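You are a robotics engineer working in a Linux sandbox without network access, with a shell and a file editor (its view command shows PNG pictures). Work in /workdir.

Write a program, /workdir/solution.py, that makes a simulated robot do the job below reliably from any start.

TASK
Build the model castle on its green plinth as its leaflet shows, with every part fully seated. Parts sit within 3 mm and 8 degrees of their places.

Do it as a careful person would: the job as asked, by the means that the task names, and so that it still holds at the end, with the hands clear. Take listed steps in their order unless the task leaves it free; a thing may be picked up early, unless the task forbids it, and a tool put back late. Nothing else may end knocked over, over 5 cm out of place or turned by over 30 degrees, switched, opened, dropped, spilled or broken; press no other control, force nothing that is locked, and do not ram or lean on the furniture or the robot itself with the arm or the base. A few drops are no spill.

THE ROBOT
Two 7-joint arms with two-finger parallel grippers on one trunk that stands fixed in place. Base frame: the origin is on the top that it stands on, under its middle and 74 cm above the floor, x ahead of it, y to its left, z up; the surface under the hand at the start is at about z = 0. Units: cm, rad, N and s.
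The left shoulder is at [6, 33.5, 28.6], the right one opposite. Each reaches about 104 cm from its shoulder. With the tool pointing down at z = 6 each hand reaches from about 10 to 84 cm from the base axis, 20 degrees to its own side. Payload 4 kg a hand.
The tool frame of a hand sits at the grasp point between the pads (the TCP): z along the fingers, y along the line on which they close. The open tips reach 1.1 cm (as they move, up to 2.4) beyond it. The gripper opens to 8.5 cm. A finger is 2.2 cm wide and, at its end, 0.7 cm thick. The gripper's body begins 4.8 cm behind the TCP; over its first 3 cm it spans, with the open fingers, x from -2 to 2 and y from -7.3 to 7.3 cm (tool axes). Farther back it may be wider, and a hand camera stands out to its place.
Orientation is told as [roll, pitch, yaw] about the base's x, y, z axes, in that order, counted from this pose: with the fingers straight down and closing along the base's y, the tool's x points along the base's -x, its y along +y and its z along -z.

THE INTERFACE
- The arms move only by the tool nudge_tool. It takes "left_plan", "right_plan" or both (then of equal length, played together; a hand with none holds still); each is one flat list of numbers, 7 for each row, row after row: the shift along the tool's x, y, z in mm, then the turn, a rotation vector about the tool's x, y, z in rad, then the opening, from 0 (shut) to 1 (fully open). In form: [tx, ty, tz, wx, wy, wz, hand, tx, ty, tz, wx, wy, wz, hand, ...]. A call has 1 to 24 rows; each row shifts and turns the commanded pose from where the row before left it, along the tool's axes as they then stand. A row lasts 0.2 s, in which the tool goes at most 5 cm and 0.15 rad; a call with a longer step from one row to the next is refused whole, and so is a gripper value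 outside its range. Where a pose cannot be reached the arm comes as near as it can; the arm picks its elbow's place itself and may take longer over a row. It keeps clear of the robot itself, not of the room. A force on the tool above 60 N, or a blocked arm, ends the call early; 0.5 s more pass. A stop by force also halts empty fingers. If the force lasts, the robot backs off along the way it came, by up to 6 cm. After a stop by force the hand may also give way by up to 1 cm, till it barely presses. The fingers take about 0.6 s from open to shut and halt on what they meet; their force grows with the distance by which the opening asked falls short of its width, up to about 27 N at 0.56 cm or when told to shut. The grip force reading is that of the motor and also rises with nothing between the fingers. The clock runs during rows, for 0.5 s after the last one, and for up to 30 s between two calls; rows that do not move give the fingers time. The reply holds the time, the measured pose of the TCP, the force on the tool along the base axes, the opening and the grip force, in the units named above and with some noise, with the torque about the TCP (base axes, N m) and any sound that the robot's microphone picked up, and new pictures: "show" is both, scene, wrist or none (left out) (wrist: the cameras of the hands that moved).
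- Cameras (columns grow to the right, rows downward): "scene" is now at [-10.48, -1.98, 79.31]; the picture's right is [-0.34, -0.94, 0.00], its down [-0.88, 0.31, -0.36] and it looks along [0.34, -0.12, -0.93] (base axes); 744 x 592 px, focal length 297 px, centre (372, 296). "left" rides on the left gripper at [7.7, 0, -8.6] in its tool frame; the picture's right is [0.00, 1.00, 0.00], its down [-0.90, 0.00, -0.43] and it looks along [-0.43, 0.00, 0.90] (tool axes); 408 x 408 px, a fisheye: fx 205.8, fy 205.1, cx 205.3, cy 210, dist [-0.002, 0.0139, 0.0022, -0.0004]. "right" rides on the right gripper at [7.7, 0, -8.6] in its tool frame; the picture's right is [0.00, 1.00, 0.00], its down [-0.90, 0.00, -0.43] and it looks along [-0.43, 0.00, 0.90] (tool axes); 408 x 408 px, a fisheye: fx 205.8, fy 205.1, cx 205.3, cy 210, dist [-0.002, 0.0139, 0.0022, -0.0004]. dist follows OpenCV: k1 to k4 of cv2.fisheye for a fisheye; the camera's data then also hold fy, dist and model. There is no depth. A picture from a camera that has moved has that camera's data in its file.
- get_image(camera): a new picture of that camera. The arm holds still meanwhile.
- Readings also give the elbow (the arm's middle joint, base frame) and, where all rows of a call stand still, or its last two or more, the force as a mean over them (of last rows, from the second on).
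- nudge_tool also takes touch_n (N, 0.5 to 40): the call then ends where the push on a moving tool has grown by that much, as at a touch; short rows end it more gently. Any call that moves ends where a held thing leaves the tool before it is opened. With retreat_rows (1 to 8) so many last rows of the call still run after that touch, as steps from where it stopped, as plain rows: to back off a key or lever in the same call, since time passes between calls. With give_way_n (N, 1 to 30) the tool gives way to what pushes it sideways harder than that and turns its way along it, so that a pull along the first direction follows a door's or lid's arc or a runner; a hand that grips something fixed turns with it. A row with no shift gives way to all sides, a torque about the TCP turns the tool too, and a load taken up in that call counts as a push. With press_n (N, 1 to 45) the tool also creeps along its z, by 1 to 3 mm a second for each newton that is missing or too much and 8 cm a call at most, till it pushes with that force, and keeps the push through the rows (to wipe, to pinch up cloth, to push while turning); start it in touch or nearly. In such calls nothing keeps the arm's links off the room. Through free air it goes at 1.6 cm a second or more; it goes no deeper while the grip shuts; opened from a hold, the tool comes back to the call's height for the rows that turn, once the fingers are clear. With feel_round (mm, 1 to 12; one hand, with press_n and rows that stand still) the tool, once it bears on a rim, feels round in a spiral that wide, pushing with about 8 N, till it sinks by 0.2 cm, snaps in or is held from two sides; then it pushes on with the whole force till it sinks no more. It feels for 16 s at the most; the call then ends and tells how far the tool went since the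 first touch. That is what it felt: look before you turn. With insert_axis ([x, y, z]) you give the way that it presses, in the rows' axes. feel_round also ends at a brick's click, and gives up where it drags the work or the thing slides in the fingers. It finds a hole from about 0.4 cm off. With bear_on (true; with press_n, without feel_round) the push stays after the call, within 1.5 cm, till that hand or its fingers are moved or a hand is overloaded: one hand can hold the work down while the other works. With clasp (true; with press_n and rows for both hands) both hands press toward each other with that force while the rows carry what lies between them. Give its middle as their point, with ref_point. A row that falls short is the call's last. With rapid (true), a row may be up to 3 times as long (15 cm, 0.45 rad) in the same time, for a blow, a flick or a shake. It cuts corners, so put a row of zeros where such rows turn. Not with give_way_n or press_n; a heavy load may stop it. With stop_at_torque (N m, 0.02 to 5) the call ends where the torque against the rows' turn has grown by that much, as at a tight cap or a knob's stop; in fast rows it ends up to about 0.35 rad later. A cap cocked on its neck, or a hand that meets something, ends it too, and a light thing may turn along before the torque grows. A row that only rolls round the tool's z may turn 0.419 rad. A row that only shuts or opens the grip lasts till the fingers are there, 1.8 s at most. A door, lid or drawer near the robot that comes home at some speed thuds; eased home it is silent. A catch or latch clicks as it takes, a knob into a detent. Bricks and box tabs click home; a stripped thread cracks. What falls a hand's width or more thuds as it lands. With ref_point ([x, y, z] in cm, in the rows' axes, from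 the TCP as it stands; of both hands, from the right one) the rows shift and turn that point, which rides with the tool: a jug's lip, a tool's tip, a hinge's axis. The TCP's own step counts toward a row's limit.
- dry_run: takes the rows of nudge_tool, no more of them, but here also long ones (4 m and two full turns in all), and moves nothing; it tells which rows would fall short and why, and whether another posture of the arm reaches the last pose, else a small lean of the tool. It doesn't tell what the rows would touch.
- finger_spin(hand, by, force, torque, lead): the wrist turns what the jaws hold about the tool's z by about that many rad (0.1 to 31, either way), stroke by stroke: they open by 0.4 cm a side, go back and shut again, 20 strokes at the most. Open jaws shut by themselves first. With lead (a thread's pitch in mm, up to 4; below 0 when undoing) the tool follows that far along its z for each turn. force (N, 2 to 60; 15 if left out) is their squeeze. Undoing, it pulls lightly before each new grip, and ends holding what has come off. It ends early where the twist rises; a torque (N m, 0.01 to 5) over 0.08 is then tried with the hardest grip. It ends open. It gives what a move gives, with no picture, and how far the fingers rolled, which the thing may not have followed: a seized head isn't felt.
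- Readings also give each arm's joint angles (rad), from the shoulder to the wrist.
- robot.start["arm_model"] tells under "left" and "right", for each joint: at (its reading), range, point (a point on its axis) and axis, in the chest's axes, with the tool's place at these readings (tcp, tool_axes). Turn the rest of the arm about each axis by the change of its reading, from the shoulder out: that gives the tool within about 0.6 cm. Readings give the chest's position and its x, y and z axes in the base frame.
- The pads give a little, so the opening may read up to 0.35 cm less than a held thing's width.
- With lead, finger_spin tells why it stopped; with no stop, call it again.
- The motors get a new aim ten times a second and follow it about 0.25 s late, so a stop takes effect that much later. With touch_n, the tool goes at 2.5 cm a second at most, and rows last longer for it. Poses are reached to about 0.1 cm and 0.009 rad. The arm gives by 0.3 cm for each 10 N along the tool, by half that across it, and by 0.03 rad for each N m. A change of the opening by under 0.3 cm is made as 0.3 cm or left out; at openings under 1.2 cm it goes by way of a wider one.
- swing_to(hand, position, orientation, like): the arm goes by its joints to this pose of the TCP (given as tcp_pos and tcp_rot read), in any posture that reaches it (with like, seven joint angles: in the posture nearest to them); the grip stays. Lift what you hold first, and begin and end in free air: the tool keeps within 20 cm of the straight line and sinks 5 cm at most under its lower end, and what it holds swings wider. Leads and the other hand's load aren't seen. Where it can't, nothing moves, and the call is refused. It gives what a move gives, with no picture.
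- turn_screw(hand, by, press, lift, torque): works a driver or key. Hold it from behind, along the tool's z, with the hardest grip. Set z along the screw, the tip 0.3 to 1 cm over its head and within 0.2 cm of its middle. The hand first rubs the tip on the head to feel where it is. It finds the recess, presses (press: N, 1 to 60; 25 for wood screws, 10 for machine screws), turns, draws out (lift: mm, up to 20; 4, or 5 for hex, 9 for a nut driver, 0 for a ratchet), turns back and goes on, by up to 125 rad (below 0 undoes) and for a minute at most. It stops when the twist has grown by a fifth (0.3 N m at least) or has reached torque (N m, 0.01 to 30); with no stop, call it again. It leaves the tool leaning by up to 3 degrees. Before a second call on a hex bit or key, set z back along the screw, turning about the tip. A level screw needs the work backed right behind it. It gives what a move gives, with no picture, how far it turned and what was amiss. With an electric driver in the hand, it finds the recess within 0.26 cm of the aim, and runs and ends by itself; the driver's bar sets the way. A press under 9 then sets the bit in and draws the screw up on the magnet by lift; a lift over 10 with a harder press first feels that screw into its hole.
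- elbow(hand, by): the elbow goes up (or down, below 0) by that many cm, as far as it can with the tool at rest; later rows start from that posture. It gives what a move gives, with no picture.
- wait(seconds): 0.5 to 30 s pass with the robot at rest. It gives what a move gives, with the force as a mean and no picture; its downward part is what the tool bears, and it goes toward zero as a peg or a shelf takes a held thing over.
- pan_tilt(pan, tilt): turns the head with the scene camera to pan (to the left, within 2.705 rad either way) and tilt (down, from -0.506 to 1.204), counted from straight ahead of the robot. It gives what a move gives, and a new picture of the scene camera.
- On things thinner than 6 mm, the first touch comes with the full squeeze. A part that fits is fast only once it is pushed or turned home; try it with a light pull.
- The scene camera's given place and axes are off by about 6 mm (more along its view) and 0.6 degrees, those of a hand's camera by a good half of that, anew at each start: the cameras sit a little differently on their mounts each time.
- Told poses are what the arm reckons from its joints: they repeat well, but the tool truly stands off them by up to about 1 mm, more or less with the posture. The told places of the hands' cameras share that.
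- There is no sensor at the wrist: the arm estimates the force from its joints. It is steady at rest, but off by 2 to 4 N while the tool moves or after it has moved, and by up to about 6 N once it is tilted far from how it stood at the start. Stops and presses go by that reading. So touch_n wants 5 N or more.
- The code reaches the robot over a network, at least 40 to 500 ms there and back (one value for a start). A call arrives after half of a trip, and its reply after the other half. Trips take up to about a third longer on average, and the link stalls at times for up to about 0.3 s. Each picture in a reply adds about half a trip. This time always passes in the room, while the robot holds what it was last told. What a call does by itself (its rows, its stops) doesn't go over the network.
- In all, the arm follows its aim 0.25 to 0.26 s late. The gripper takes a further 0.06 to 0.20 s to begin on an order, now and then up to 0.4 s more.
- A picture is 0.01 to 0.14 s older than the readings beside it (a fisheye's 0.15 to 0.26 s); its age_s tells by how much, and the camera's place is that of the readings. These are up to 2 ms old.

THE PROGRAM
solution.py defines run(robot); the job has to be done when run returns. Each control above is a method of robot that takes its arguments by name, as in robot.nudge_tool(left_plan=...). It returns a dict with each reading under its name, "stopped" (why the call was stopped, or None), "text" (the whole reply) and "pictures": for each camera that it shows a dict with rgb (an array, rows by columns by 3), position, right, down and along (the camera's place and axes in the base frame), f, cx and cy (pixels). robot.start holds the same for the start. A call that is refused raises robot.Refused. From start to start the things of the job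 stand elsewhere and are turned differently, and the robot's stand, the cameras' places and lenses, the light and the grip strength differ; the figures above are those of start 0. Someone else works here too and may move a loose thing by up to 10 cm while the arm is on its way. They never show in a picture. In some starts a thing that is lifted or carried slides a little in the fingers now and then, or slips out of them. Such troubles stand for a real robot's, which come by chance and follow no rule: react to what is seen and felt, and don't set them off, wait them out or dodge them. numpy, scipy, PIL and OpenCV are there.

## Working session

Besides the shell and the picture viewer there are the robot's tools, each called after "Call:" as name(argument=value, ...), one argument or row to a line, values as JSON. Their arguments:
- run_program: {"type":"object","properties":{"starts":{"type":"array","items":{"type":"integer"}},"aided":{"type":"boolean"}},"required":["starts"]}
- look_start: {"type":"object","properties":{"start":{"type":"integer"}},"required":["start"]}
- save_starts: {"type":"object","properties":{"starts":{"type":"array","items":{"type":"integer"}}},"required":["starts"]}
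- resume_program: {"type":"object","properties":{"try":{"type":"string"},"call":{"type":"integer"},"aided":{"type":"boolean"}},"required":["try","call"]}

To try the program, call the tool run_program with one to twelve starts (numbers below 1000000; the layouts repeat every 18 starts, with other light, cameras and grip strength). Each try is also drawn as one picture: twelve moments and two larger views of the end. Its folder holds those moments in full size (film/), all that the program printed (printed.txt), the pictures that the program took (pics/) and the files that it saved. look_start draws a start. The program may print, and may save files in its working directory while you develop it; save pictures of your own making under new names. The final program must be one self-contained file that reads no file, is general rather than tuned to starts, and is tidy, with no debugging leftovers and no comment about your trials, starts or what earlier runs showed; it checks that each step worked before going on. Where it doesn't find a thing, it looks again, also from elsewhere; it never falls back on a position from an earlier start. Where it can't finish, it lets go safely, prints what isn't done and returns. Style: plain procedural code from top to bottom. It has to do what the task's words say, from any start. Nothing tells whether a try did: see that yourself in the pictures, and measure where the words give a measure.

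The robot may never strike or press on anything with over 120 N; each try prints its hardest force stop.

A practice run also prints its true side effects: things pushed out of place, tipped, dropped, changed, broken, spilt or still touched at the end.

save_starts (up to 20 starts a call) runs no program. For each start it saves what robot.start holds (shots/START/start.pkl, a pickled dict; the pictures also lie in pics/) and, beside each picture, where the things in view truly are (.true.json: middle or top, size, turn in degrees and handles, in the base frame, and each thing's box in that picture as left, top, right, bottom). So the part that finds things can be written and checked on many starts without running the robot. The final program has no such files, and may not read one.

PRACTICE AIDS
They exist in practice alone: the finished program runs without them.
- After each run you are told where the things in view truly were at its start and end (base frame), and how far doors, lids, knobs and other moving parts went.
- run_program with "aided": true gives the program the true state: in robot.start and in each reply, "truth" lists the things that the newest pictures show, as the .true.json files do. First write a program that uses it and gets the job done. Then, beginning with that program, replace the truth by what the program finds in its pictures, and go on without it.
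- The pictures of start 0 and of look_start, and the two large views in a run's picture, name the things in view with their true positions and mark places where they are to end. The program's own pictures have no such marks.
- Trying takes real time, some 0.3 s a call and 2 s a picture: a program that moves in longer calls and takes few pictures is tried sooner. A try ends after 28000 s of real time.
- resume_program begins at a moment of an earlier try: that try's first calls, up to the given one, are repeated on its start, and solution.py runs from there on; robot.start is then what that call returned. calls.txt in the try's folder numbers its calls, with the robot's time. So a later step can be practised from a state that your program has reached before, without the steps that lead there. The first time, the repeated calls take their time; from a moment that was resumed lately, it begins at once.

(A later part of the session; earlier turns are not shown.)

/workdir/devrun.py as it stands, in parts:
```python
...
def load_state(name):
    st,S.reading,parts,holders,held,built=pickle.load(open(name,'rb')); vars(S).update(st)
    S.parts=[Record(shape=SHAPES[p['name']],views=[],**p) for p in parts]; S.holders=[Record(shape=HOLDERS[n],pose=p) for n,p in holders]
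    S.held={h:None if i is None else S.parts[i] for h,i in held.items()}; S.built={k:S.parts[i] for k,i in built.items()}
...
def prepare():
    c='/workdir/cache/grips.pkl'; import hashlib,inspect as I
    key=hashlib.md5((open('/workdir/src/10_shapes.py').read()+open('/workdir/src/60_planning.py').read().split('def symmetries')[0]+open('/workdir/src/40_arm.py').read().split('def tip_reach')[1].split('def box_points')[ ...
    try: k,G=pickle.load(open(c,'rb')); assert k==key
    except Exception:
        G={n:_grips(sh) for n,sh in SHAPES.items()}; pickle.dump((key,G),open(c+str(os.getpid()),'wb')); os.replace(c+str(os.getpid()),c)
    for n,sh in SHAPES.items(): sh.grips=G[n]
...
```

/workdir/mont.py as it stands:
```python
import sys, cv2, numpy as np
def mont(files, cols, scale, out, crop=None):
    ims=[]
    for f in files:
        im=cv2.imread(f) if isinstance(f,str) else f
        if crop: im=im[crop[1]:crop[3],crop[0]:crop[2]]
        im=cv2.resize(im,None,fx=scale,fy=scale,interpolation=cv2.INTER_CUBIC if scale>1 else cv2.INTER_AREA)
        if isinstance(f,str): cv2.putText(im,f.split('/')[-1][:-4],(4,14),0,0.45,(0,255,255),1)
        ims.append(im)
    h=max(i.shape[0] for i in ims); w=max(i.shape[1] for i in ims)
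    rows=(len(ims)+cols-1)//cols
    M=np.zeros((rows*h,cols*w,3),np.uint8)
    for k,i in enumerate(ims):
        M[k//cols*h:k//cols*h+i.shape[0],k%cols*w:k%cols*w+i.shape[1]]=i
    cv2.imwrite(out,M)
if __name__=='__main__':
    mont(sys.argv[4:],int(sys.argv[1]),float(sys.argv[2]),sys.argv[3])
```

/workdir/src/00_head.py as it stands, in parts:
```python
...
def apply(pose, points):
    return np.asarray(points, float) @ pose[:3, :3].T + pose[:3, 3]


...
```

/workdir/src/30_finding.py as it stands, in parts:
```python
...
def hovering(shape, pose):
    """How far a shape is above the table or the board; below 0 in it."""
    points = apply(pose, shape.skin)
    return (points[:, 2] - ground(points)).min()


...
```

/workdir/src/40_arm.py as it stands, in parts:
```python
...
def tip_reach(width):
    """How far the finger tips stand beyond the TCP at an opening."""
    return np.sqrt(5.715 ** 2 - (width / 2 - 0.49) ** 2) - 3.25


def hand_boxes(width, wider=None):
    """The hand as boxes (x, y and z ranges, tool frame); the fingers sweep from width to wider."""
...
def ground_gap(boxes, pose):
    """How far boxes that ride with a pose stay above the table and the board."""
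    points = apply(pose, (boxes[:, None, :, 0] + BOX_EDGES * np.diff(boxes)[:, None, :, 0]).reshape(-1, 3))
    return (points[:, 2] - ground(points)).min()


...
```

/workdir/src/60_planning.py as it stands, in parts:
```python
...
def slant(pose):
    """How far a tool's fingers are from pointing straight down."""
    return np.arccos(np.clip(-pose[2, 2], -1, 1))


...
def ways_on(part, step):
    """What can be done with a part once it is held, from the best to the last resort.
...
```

```bash
cd /workdir && cat > t7.py <<'E'
from rv import *
np.set_printoptions(precision=2,suppress=True,linewidth=200)
D.dbg=lambda *a,**k:None
prepare(); load_state('runs/021_start46/state802.pkl'); S.dead_ends=[]
part=[p for p in S.parts if p.name=='flag'][0]
print(len(part.shape.grips),hovering(part.shape,part.pose))
works,ways=ways_on(part,14); n=0
for g in part.shape.grips:
    pose=part.pose@g.pose
    if slant(pose)<.3:
        gg=ground_gap(hand_boxes(g.width,g.width+.7),pose)
        if gg>-.35 and n<12: n+=1; print('c%.2f sl%.2f gg%.2f'%(g.cost,slant(pose),gg),g.pose[:3,3],[works[h](pose,g.width,g.width+.7,.15) for h in HANDS],[[f(h,g) is not None for a,f in ways[3:]] for h in HANDS])
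print([(round(g.cost,2),round(apply(g.pose,(0,0,tip_reach(.5)))[2],1),round(g.pose[0,3],1)) for g in part.shape.grips if slant(g.pose)<.1][:14])
E
python3 t7.py | sed 's/np.float64//g'
```

```text
1166 6.5503158452884236e-15
c0.98 sl0.09 gg-0.10 [ 0.   -2.24  1.95] [False, False] [[False, True], [False, True]]
c0.98 sl0.09 gg-0.10 [ 0.   -2.24  1.95] [False, False] [[False, True], [False, True]]
c1.01 sl0.09 gg-0.10 [ 0.   -2.24  1.15] [False, False] [[True, True], [True, True]]
c1.01 sl0.09 gg-0.10 [ 0.   -2.24  1.15] [False, False] [[True, True], [True, True]]
[((0.23), (2.2), (0.0)), ((0.23), (2.2), (0.0)), ((0.28), (3.0), (0.0)), ((0.28), (3.0), (0.0)), ((0.37), (2.2), (-0.7)), ((0.37), (2.2), (-0.7)), ((0.37), (2.2), (0.7)), ((0.37), (2.2), (0.7)), ((0.38), (3.6), (0.0)), ((0.38), (3.6), (0.0)), ((0.42), (3.0), (-0.7)), ((0.42), (3.0), (-0.7)), ((0.42), (3.0), (0.7)), ((0.42), (3.0), (0.7))]
```

```bash
cd /workdir; wc -l src/*.py; cat src/00_head.py src/40_arm.py
```

```text
   90 src/00_head.py
  184 src/10_shapes.py
  195 src/20_edges.py
  312 src/30_finding.py
  382 src/40_arm.py
  108 src/50_looking.py
  214 src/60_planning.py
  409 src/70_handling.py
  150 src/90_main.py
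 2044 total
"""Builds the model castle on its plinth, step by step as the leaflet shows.

Lengths are in cm, angles in rad, poses are 4 x 4 matrices in the base frame.
"""
from collections import Counter
from contextlib import suppress
from functools import cache
from itertools import islice, product
from types import SimpleNamespace as Record

import cv2
import numpy as np
from scipy import ndimage
from scipy.optimize import LinearConstraint, linprog, milp
from scipy.spatial import cKDTree
from scipy.spatial.transform import Rotation

HANDS = ("left", "right")
OTHER = {"left": "right", "right": "left"}
SIDE = {"left": 1, "right": -1}
UP = np.array([0.0, 0.0, 1.0])

S = Record()  # the robot and all that is known about the room


class Trouble(Exception):
    """A step did not go as planned."""


# ---------------------------------------------------------------- poses

def shift(x=0.0, y=0.0, z=0.0):
    pose = np.eye(4)
    pose[:3, 3] = x, y, z
    return pose


def turn(x=0.0, y=0.0, z=0.0):
    pose = np.eye(4)
    pose[:3, :3] = cv2.Rodrigues(np.array([x, y, z], float))[0]
    return pose


def frame(x_axis, y_axis, z_axis, origin):
    pose = np.eye(4)
    pose[:3] = np.array([x_axis, y_axis, z_axis, origin]).T
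    return pose


def inv(pose):
    return frame(*pose[:3, :3], -pose[:3, 3] @ pose[:3, :3])


def apply(pose, points):
    return np.asarray(points, float) @ pose[:3, :3].T + pose[:3, 3]


def rotvec(pose):
    return Rotation.from_matrix(pose[:3, :3]).as_rotvec()


def norm(vectors):
    return np.linalg.norm(vectors, axis=-1)


def unit(vectors):
    return vectors / (norm(vectors)[..., None] + 1e-12)


def wrap(angle, period=2 * np.pi):
    return (angle + period / 2) % period - period / 2


def swing(a, b):
    """The rotation vector of the shortest turn from direction a to direction b."""
    axis = np.cross(a, b)
    if norm(axis) < 1e-6 and a @ b < 0:
        axis = np.cross(a, [0.6, 0.7, 0.4]) * 1e-6
    return unit(axis) * np.arctan2(norm(axis), a @ b)


def turned(pose, vector):
    """The pose turned about its own origin by a rotation vector in base axes."""
    return shift(*pose[:3, 3]) @ turn(*vector) @ shift(*-pose[:3, 3]) @ pose


def pointing_down(position, yaw=0.0):
    return shift(*position) @ turn(z=yaw) @ turn(y=np.pi)


# ---------------------------------------------------------------- the arms and what they must miss

FULL_OPENING = 8.5
ARM_RADIUS = 5.0
JOINT_MARGIN = 0.08
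CORNERS = np.array(list(product((0, 1), repeat=3)))
BOX_EDGES = np.array([p for p in product(np.linspace(0, 1, 8), repeat=3) if sum(c in (0, 1) for c in p) >= 2])
HAND_POINTS = np.array([(9, 0, -12), (9, 0, -8), (0, 6, -6), (0, -6, -6), (0, 4, 1), (0, -4, 1)])
HOME_JOINTS = np.array([0.55, 0.15, 0.0, 1.85, 0.0, 1.14, 0.0])  # elbow up, tool down, roll in mid-range
PARKED_JOINTS = np.array([0.0, -0.25, 0.0, 1.2, 0.0, 1.7, 0.0])  # high over the other arm's way


def arm_pose(hand, joints):
    """The tool's pose, and a point and the axis of each joint."""
    model, pose = S.arm_model[hand], shift(*S.chest)
    points, axes = [], []
    for axis, point, at, angle in zip(model["axis"], model["point"], model["at"], joints):
        points.append(pose[:3, :3] @ point + pose[:3, 3])
        axes.append(pose[:3, :3] @ axis)
        step = turn(*axis * (angle - at))
        step[:3, 3] = point - step[:3, :3] @ point
        pose = pose @ step
    return pose @ frame(*model["tool_axes"], model["tcp"]), np.array(points), np.array(axes)


def follow(hand, joints, path):
    """The postures in which the arm follows a path of tool poses; None where it cannot."""
    low, high = S.arm_model[hand]["range"].T
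    low, high = np.minimum(low + JOINT_MARGIN, joints - 0.01), np.maximum(high - JOINT_MARGIN, joints + 0.01)
    low[[3, 5]] = np.minimum(0.25, joints[[3, 5]] - 0.01)  # elbow and wrist never straighten
    high[2] = min(high[2], max(1.8, abs(joints[2]) + 0.2))  # nor does the upper arm wind up
    low[2] = -high[2]
    postures = []
    for goal in path:
        for _ in range(6):
            pose, points, axes = arm_pose(hand, joints)
            spin = cv2.Rodrigues(goal[:3, :3] @ pose[:3, :3].T)[0].ravel()
            error = np.r_[(goal[:3, 3] - pose[:3, 3]) / 30, spin]
            if norm(error) < 0.004:
                break
            rates = np.vstack([np.cross(axes, pose[:3, 3] - points).T / 30, axes.T])
            joints = joints + rates.T @ np.linalg.solve(rates @ rates.T + 1e-3 * np.eye(6), error)
        if norm(error) > 0.01 or (joints < low).any() or (joints > high).any():
            return None
        postures.append(Record(joints=joints, pose=goal, points=points))
    return postures


def tip_reach(width):
    """How far the finger tips stand beyond the TCP at an opening."""
    return np.sqrt(5.715 ** 2 - (width / 2 - 0.49) ** 2) - 3.25


def hand_boxes(width, wider=None):
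    """The hand as boxes (x, y and z ranges, tool frame); the fingers sweep from width to wider."""
    wider = wider or width
    near, far, tip, short = width / 2, wider / 2, tip_reach(width), tip_reach(wider)
    finger = [[(-1.1, 1.1), (near, far + 0.7), (short - 3.75, tip)],
              [(-0.8, 0.8), (near + 0.7, far + 1.35), (short - 3.75, tip - 0.55)],
              [(-1.5, 1.5), (near + 0.1, far + 3.1), (-4.8, tip - 3.95)],
              [(-1.0, 1.0), (near + 1.0, min(far + 5.0, 7.3)), (-4.8, tip - 5.7)]]
    mirrored = [[x, (-y[1], -y[0]), z] for x, y, z in finger]
    body = [[(-2.0, 2.0), (-6.2 - far / 4, 6.2 + far / 4), (-9.3, -4.8)],
            [(-3.8, 3.8), (-4.0, 4.0), (-20.0, -7.5)],
            [(3.8, 10.0), (-2.2, 2.2), (-13.5, -7.5)]]
    return np.array(finger + mirrored + body)


def box_points(boxes, step):
    """Points on the faces of boxes."""
    points = []
    for box in boxes:
        grid = np.stack(np.meshgrid(*[np.linspace(a, b, int((b - a) / step) + 2) for a, b in box]), -1)
        grid = grid.reshape(-1, 3)
        points.append(grid[((grid == box[:, 0]) | (grid == box[:, 1])).any(1)])
    return np.vstack(points)


def box_gap(boxes, pose, points):
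    """The least distance from the points to boxes that ride with a pose; below 0 inside."""
    local = apply(inv(pose), points)
    local = local[((local > boxes[:, :, 0].min(0) - 3) & (local < boxes[:, :, 1].max(0) + 3)).all(1)]
    if not len(local):
        return 3.0
    out = np.maximum(boxes[:, None, :, 0] - local, local - boxes[:, None, :, 1])
    return (norm(np.maximum(out, 0)) + np.minimum(out.max(2), 0)).min()


def ground(points):
    """The height of the table, the board or the plinth under points."""
    local = apply(inv(S.plinth), points)[..., :2]
    return np.select([(abs(local) < PLINTH.bounds[:2, 1]).all(-1), (abs(local - BOARD_MIDDLE) < BOARD_SIZE / 2).all(-1)],
                     [PLINTH_TOP, BOARD_TOP])


def ground_gap(boxes, pose):
    """How far boxes that ride with a pose stay above the table and the board."""
    points = apply(pose, (boxes[:, None, :, 0] + BOX_EDGES * np.diff(boxes)[:, None, :, 0]).reshape(-1, 3))
    return (points[:, 2] - ground(points)).min()


def link_balls(points, pose):
    """Middles of the balls that stand for upper arm, forearm and wrist."""
    ends = [points[1], points[3], points[5], apply(pose, [0, 0, -19])]
    return np.vstack([np.linspace(a, b, n)[1:] for a, b, n in zip(ends, ends[1:], (12, 9, 4))])


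def arm_points(hand, posture=None, bare=False):
    """Points on an arm, its hand and what that holds."""
    if posture is None:
        posture = Record(pose=tool(hand), points=arm_pose(hand, joints_of(hand))[1])
    around = unit(np.vstack([CORNERS - 0.5, np.eye(3), -np.eye(3)])) * ARM_RADIUS
    links = (link_balls(posture.points, posture.pose)[:, None] + around).reshape(-1, 3)
    points = [links, apply(posture.pose, box_points(hand_boxes(opening(hand)), 0.7))]
    if S.held[hand] and not bare:
        points.append(apply(posture.pose @ S.held[hand].in_hand, S.held[hand].shape.skin))
    return np.vstack(points)


def robot_points():
    """Points on the trunk and on the columns under the shoulders."""
    angles = np.linspace(0, 2 * np.pi, 30, endpoint=False)
    ring = np.c_[np.cos(angles), np.sin(angles), 0 * angles]
    points = [ring * (4.8 if z < 20 else 5.9) + (6, y, z) for y in (-33, 33) for z in np.arange(0, 35, 1.0)]
    points += [ring * 4.6 + (0, 0, z) for z in np.arange(0, 6, 1.0)]
    points += [ring * 2.2 + (-z / 6, 0, z) for z in np.arange(6, 80, 2.0)]
    return np.vstack(points + [box_points(np.array([[(-12, 8.5), (-2.6, 2.6), (5, 10.5)]]), 1.0)])


def room_points(without=()):
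    """Points on everything that stands on the table."""
    things = [p for p in S.parts + S.holders if p.pose is not None and not any(p is q for q in (*without, *S.held.values()))]
    clamps = box_points(np.array([[(-12.4, 12.4), (-8.4, 8.4), (-0.7, -0.6)]]), 1.0)
    plinth = apply(S.plinth, np.vstack([PLINTH.skin[PLINTH.skin[:, 2] > -0.5], clamps]))
    leaflet = apply(S.leaflet, LEAFLET.skin)
    stand = [leaflet[abs(LEAFLET.skin[:, 0]) > 20.7] * (1, 1, share) for share in np.arange(0, 1, 0.1)]
    return np.vstack([S.robot_points, plinth, leaflet, *stand, *[apply(p.pose, p.shape.skin) for p in things]])


def wall_gap(points):
    """How far points stay from the shelf, and inside the table's right and far edges, where walls rise."""
    u, v, _ = apply(inv(S.plinth), points).T
    shelf = np.hypot(np.maximum(SHELF_FRONT - v, 0), np.maximum(SHELF_UNDERSIDE - points[:, 2], 0))
    return min(TABLE_SIZE[0] / 2 - u.max(), TABLE_SIZE[1] / 2 - v.max(), shelf.min())


def links_gap(postures, tree):
    balls = np.vstack([link_balls(p.points, p.pose) for p in postures])
    own_shoulder = norm(balls - postures[0].points[1]) < 13
    return min(tree.query(balls[~own_shoulder])[0].min(), wall_gap(balls), balls[:, 2].min() - 2) - ARM_RADIUS


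def links_clear(postures, tree, start=None):
    """Whether an arm keeps a margin in its postures; at first no more than it has at the start."""
    first = min(links_gap([start], tree) - 0.1, 0.5) if start else 0.5
    return links_gap(postures[:3], tree) > first and links_gap(postures[3:] or postures[-1:], tree) > 0.5


def load_boxes(hand):
    """What a hand holds as a box in that thing's frame, and that frame in the tool's."""
    held = S.held[hand]
    return (held.shape.bounds[None], held.in_hand) if held else None


def path_clear(poses, boxes, load, points, margin):
    """Whether hand and load keep a margin; at first no more than they begin with."""
    def gap(pose):
        gaps = [box_gap(boxes, pose, points), ground_gap(boxes, pose), wall_gap(apply(pose, HAND_POINTS)) - 2]
        if load:
            gaps += [box_gap(load[0], pose @ load[1], points), ground_gap(load[0], pose @ load[1])]
        return min(gaps)

    start = min(gap(poses[0]), margin) - 0.05
    for k, (a, b) in enumerate(zip(poses, poses[1:])):
        need = start if k < 2 else margin
        if min(gap(b), gap(shift(*(a[:3, 3] - b[:3, 3]) / 2) @ b)) < need:
            return False
    return True


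# ---------------------------------------------------------------- moving

def line(start, goal, extra_turns=0, step=4.0):
    """Poses along a straight move; the roll about the tool's z may go the long way round."""
    lean = swing(start[:3, 2], goal[:3, 2])
    rest = inv(turn(*lean) @ start) @ goal
    roll = np.arctan2(rest[1, 0], rest[0, 0]) + 2 * np.pi * extra_turns
    way = goal[:3, 3] - start[:3, 3]
    count = max(1, int(np.ceil(max(norm(way) / step, np.hypot(norm(lean), roll) / 0.135))))
    return [shift(*way * s) @ turned(start, lean * s) @ turn(z=roll * s) for s in np.arange(1, count + 1) / count]


def upright(pose, position):
    """The tool set straight down at a position, with the roll that it has in a pose."""
    return shift(*position - pose[:3, 3]) @ turned(pose, swing(pose[:3, 2], -UP))


def routes(hand, start, goal):
    """Ways from one pose in free air to another, the plain ones first."""
    a, b, hub = start[:3, 3], goal[:3, 3], home(hand).pose[:3, 3]
    over = [[p + UP * max(z - p[2], 0) for p in (a, b)] for z in (20, 27, 35)]
    plans = [([], [])]
    plans += [([shift(*p - a) @ start], [shift(*q - b) @ goal]) for p, q in over]
    plans += [([upright(start, hub)], [upright(goal, hub)])]
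    plans += [([shift(*p - a) @ start, upright(start, hub)], [upright(goal, hub), shift(*q - b) @ goal])
              for p, q in over[::2]]
    for before, after in plans:
        stops = [start, *before, *after, goal]
        for extra in (0, 1, -1):
            path = []
            for k, (p, q) in enumerate(zip(stops, stops[1:])):
                if not np.allclose(p, q) or k == len(before):
                    path += line(p, q, extra if k == len(before) else 0)
            yield path


def posture_at(hand, joints):
    pose, points, _ = arm_pose(hand, joints)
    return Record(joints=joints, pose=pose, points=points)


def swivel(posture):
    """How far an arm's elbow has drifted round the line from shoulder to wrist, from straight up."""
    shoulder, elbow, wrist = posture.points[1::2]
    return norm(swing(*unit(np.cross(wrist - shoulder, [UP, elbow - shoulder]))))


def home(hand):
    return posture_at(hand, HOME_JOINTS)


def reach(hand, goal, tree=None, then=()):
    """The posture in which an arm that sets out from home has its tool at the goal and can go on, or None."""
    start = home(hand)
    for extra in (0, 1, -1):
        way = line(start.pose, goal, extra)[::-3][::-1]
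        postures = follow(hand, start.joints, [*way, *then])
        if postures:
            return postures[len(way) - 1] if tree is None or links_clear(postures[len(way) - 1:], tree) else None
    return None


def obstacles(hand, without=()):
    """Points on all that an arm has to miss."""
    return np.vstack([room_points(without), arm_points(OTHER[hand])])


def find_route(hand, goal, then=(), margin=1.5, tidy=True):
    """A clear path to the goal from which the arm can go on through the poses of then."""
    points = obstacles(hand)
    tree, now = cKDTree(points), posture_at(hand, joints_of(hand))
    now.pose = S.command[hand]
    boxes = hand_boxes(opening(hand))
    for path in routes(hand, now.pose, goal):
        postures = follow(hand, now.joints, [*path, *then])
        if not postures or tidy and swivel(postures[-1]) > 0.6 or not links_clear(postures, tree, now):
            continue
        if path_clear([now.pose, *path], boxes, load_boxes(hand), points, margin):
            return path
    return None


def tool(hand):
    """The measured pose of a tool."""
    pose = shift(*S.reading[hand + "_tcp_pos"])
    pose[:3, :3] = Rotation.from_euler("xyz", S.reading[hand + "_tcp_rot"]).as_matrix()
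    return pose @ turn(y=np.pi)


def joints_of(hand):
    return np.array(S.reading[hand + "_joint angles"], float)


def opening(hand):
    return min(S.reading[hand + "_grip_width"], FULL_OPENING)


def order(control, **arguments):
    """Calls one of the robot's controls, keeps its readings and makes sure that the hands still hold their parts."""
    try:
        S.reading = getattr(S.robot, control)(**arguments)
    except S.robot.Refused as refusal:
        raise Trouble(f"{control} was refused: {refusal}") from None
    if "left the tool" in str(S.reading["stopped"]):
        S.reading = {**S.robot.wait(seconds=1), "stopped": S.reading["stopped"]}  # the fingers are still closing
    for hand, part in S.held.items():
        if part and opening(hand) < 0.08:
            S.held[hand] = None
            if not holder_of(part):
                lose(part, tool(hand)[:3, 3])
            raise Trouble(f"the {part.name} has slipped out of the {hand} hand")


def play(hand, path, width=None, **options):
    """Sends a path as rows; returns False if the robot ended it early."""
    if width is not None:
        S.grip[hand] = float(np.clip(width / FULL_OPENING, 0, 1))
    for first in range(0, len(path), 24):
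        rows = []
        for pose in path[first:first + 24]:
            step = inv(S.command[hand]) @ pose
            rows += [*step[:3, 3] * 10, *rotvec(step), S.grip[hand]]
            S.command[hand] = pose
        order("nudge_tool", **{hand + "_plan": [round(float(v), 6) for v in rows]}, **options)
        ended = S.reading["stopped"] or "out of reach" in S.reading["text"]
        lag = inv(S.command[hand]) @ tool(hand)
        share = 1 if ended or options or norm(lag[:3, 3]) > 0.25 else 0.5  # small lags are mostly play in the joints
        S.command[hand] = S.command[hand] @ shift(*lag[:3, 3] * share) @ turn(*rotvec(lag) * share)
        if ended:
            return False
    return True


def move(hand, goal, width=None, step=4.0):
    """A straight move that is expected to meet nothing."""
    if not play(hand, line(S.command[hand], goal, step=step), width):
        raise Trouble(f"the {hand} hand did not get there: {S.reading['stopped'] or 'out of reach'}")


def raise_elbow(hand):
    """Undoes the drift of an elbow, with the tool at rest, if there is room for that."""
    way = [posture_at(hand, joints_of(hand))]
    for _ in range(40):
        pose, points, axes = arm_pose(hand, way[-1].joints)
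        spare = np.linalg.svd(np.vstack([np.cross(axes, pose[:3, 3] - points).T, axes.T]))[2][-1]
        way.append(max((posture_at(hand, way[-1].joints + step * spare) for step in (0.08, -0.08)), key=lambda p: p.points[3, 2]))
    if swivel(way[0]) > 0.3 and abs(way[-1].joints[2]) < abs(way[0].joints[2]):
        if links_clear(way[::2], cKDTree(obstacles(hand)), way[0]):
            dbg('elbow', hand, joints_of(hand))
            order("elbow", hand=hand, by=30)
            S.command[hand] = tool(hand)


def go_home(hand):
    """Brings an arm back to the posture that all plans start from, or as near to that as it safely can."""
    goal, start = home(hand).pose, S.command[hand]
    for stop in (goal, upright(start, goal[:3, 3]), *[shift(z=max(z - start[2, 3], 0)) @ start for z in (30, 22)]):
        path = find_route(hand, stop, tidy=False)
        if path and play(hand, path):
            break
    between = [posture_at(hand, joints) for joints in np.linspace(joints_of(hand), HOME_JOINTS, 6)]
    others = cKDTree(arm_points(OTHER[hand]))
    if tool(hand)[2, 3] < 20 or min(others.query(arm_points(hand, posture)[::5])[0].min() for posture in between) < 3:
        return
    raise_elbow(hand)
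    if abs(joints_of(hand) - HOME_JOINTS).max() > 0.15:
        angles = Rotation.from_matrix((goal @ turn(y=-np.pi))[:3, :3]).as_euler("xyz")
        dbg('swing', hand, joints_of(hand))
        with suppress(S.robot.Refused):
            S.reading = S.robot.swing_to(hand=hand, position=goal[:3, 3].tolist(), orientation=angles.tolist(),
                                         like=HOME_JOINTS.tolist())
    S.command[hand] = tool(hand)


def travel(hand, goal, then=(), margin=1.5):
    """Goes to a pose in free air, round whatever is in the way; a pose that it can't get to is noted."""
    raise_elbow(hand)
    path = find_route(hand, goal, then, margin)
    if path is None:
        go_home(hand)
        path = find_route(hand, goal, then, margin, tidy=False)
    if path is None or not play(hand, path):
        if path is None or not S.reading["stopped"]:
            S.dead_ends.append((hand, goal))
        raise Trouble(f"the {hand} hand did not get there: {path and S.reading['stopped'] or 'no way'}")


def dead_end(hand, pose):
    """Whether a hand has failed at about this pose before."""
    return any(hand == failed and norm(pose[:2, 3] - tried[:2, 3]) < 2.5 and norm(rotvec(inv(tried) @ pose)) < 0.2
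               for failed, tried in S.dead_ends)


def set_fingers(hand, width):
    play(hand, [S.command[hand]], width)


def park(hand):
    """Takes a hand out of the other's way."""
    goal = posture_at(hand, PARKED_JOINTS).pose
    if norm(tool(hand)[:3, 3] - goal[:3, 3]) > 2:
        travel(hand, goal)
```

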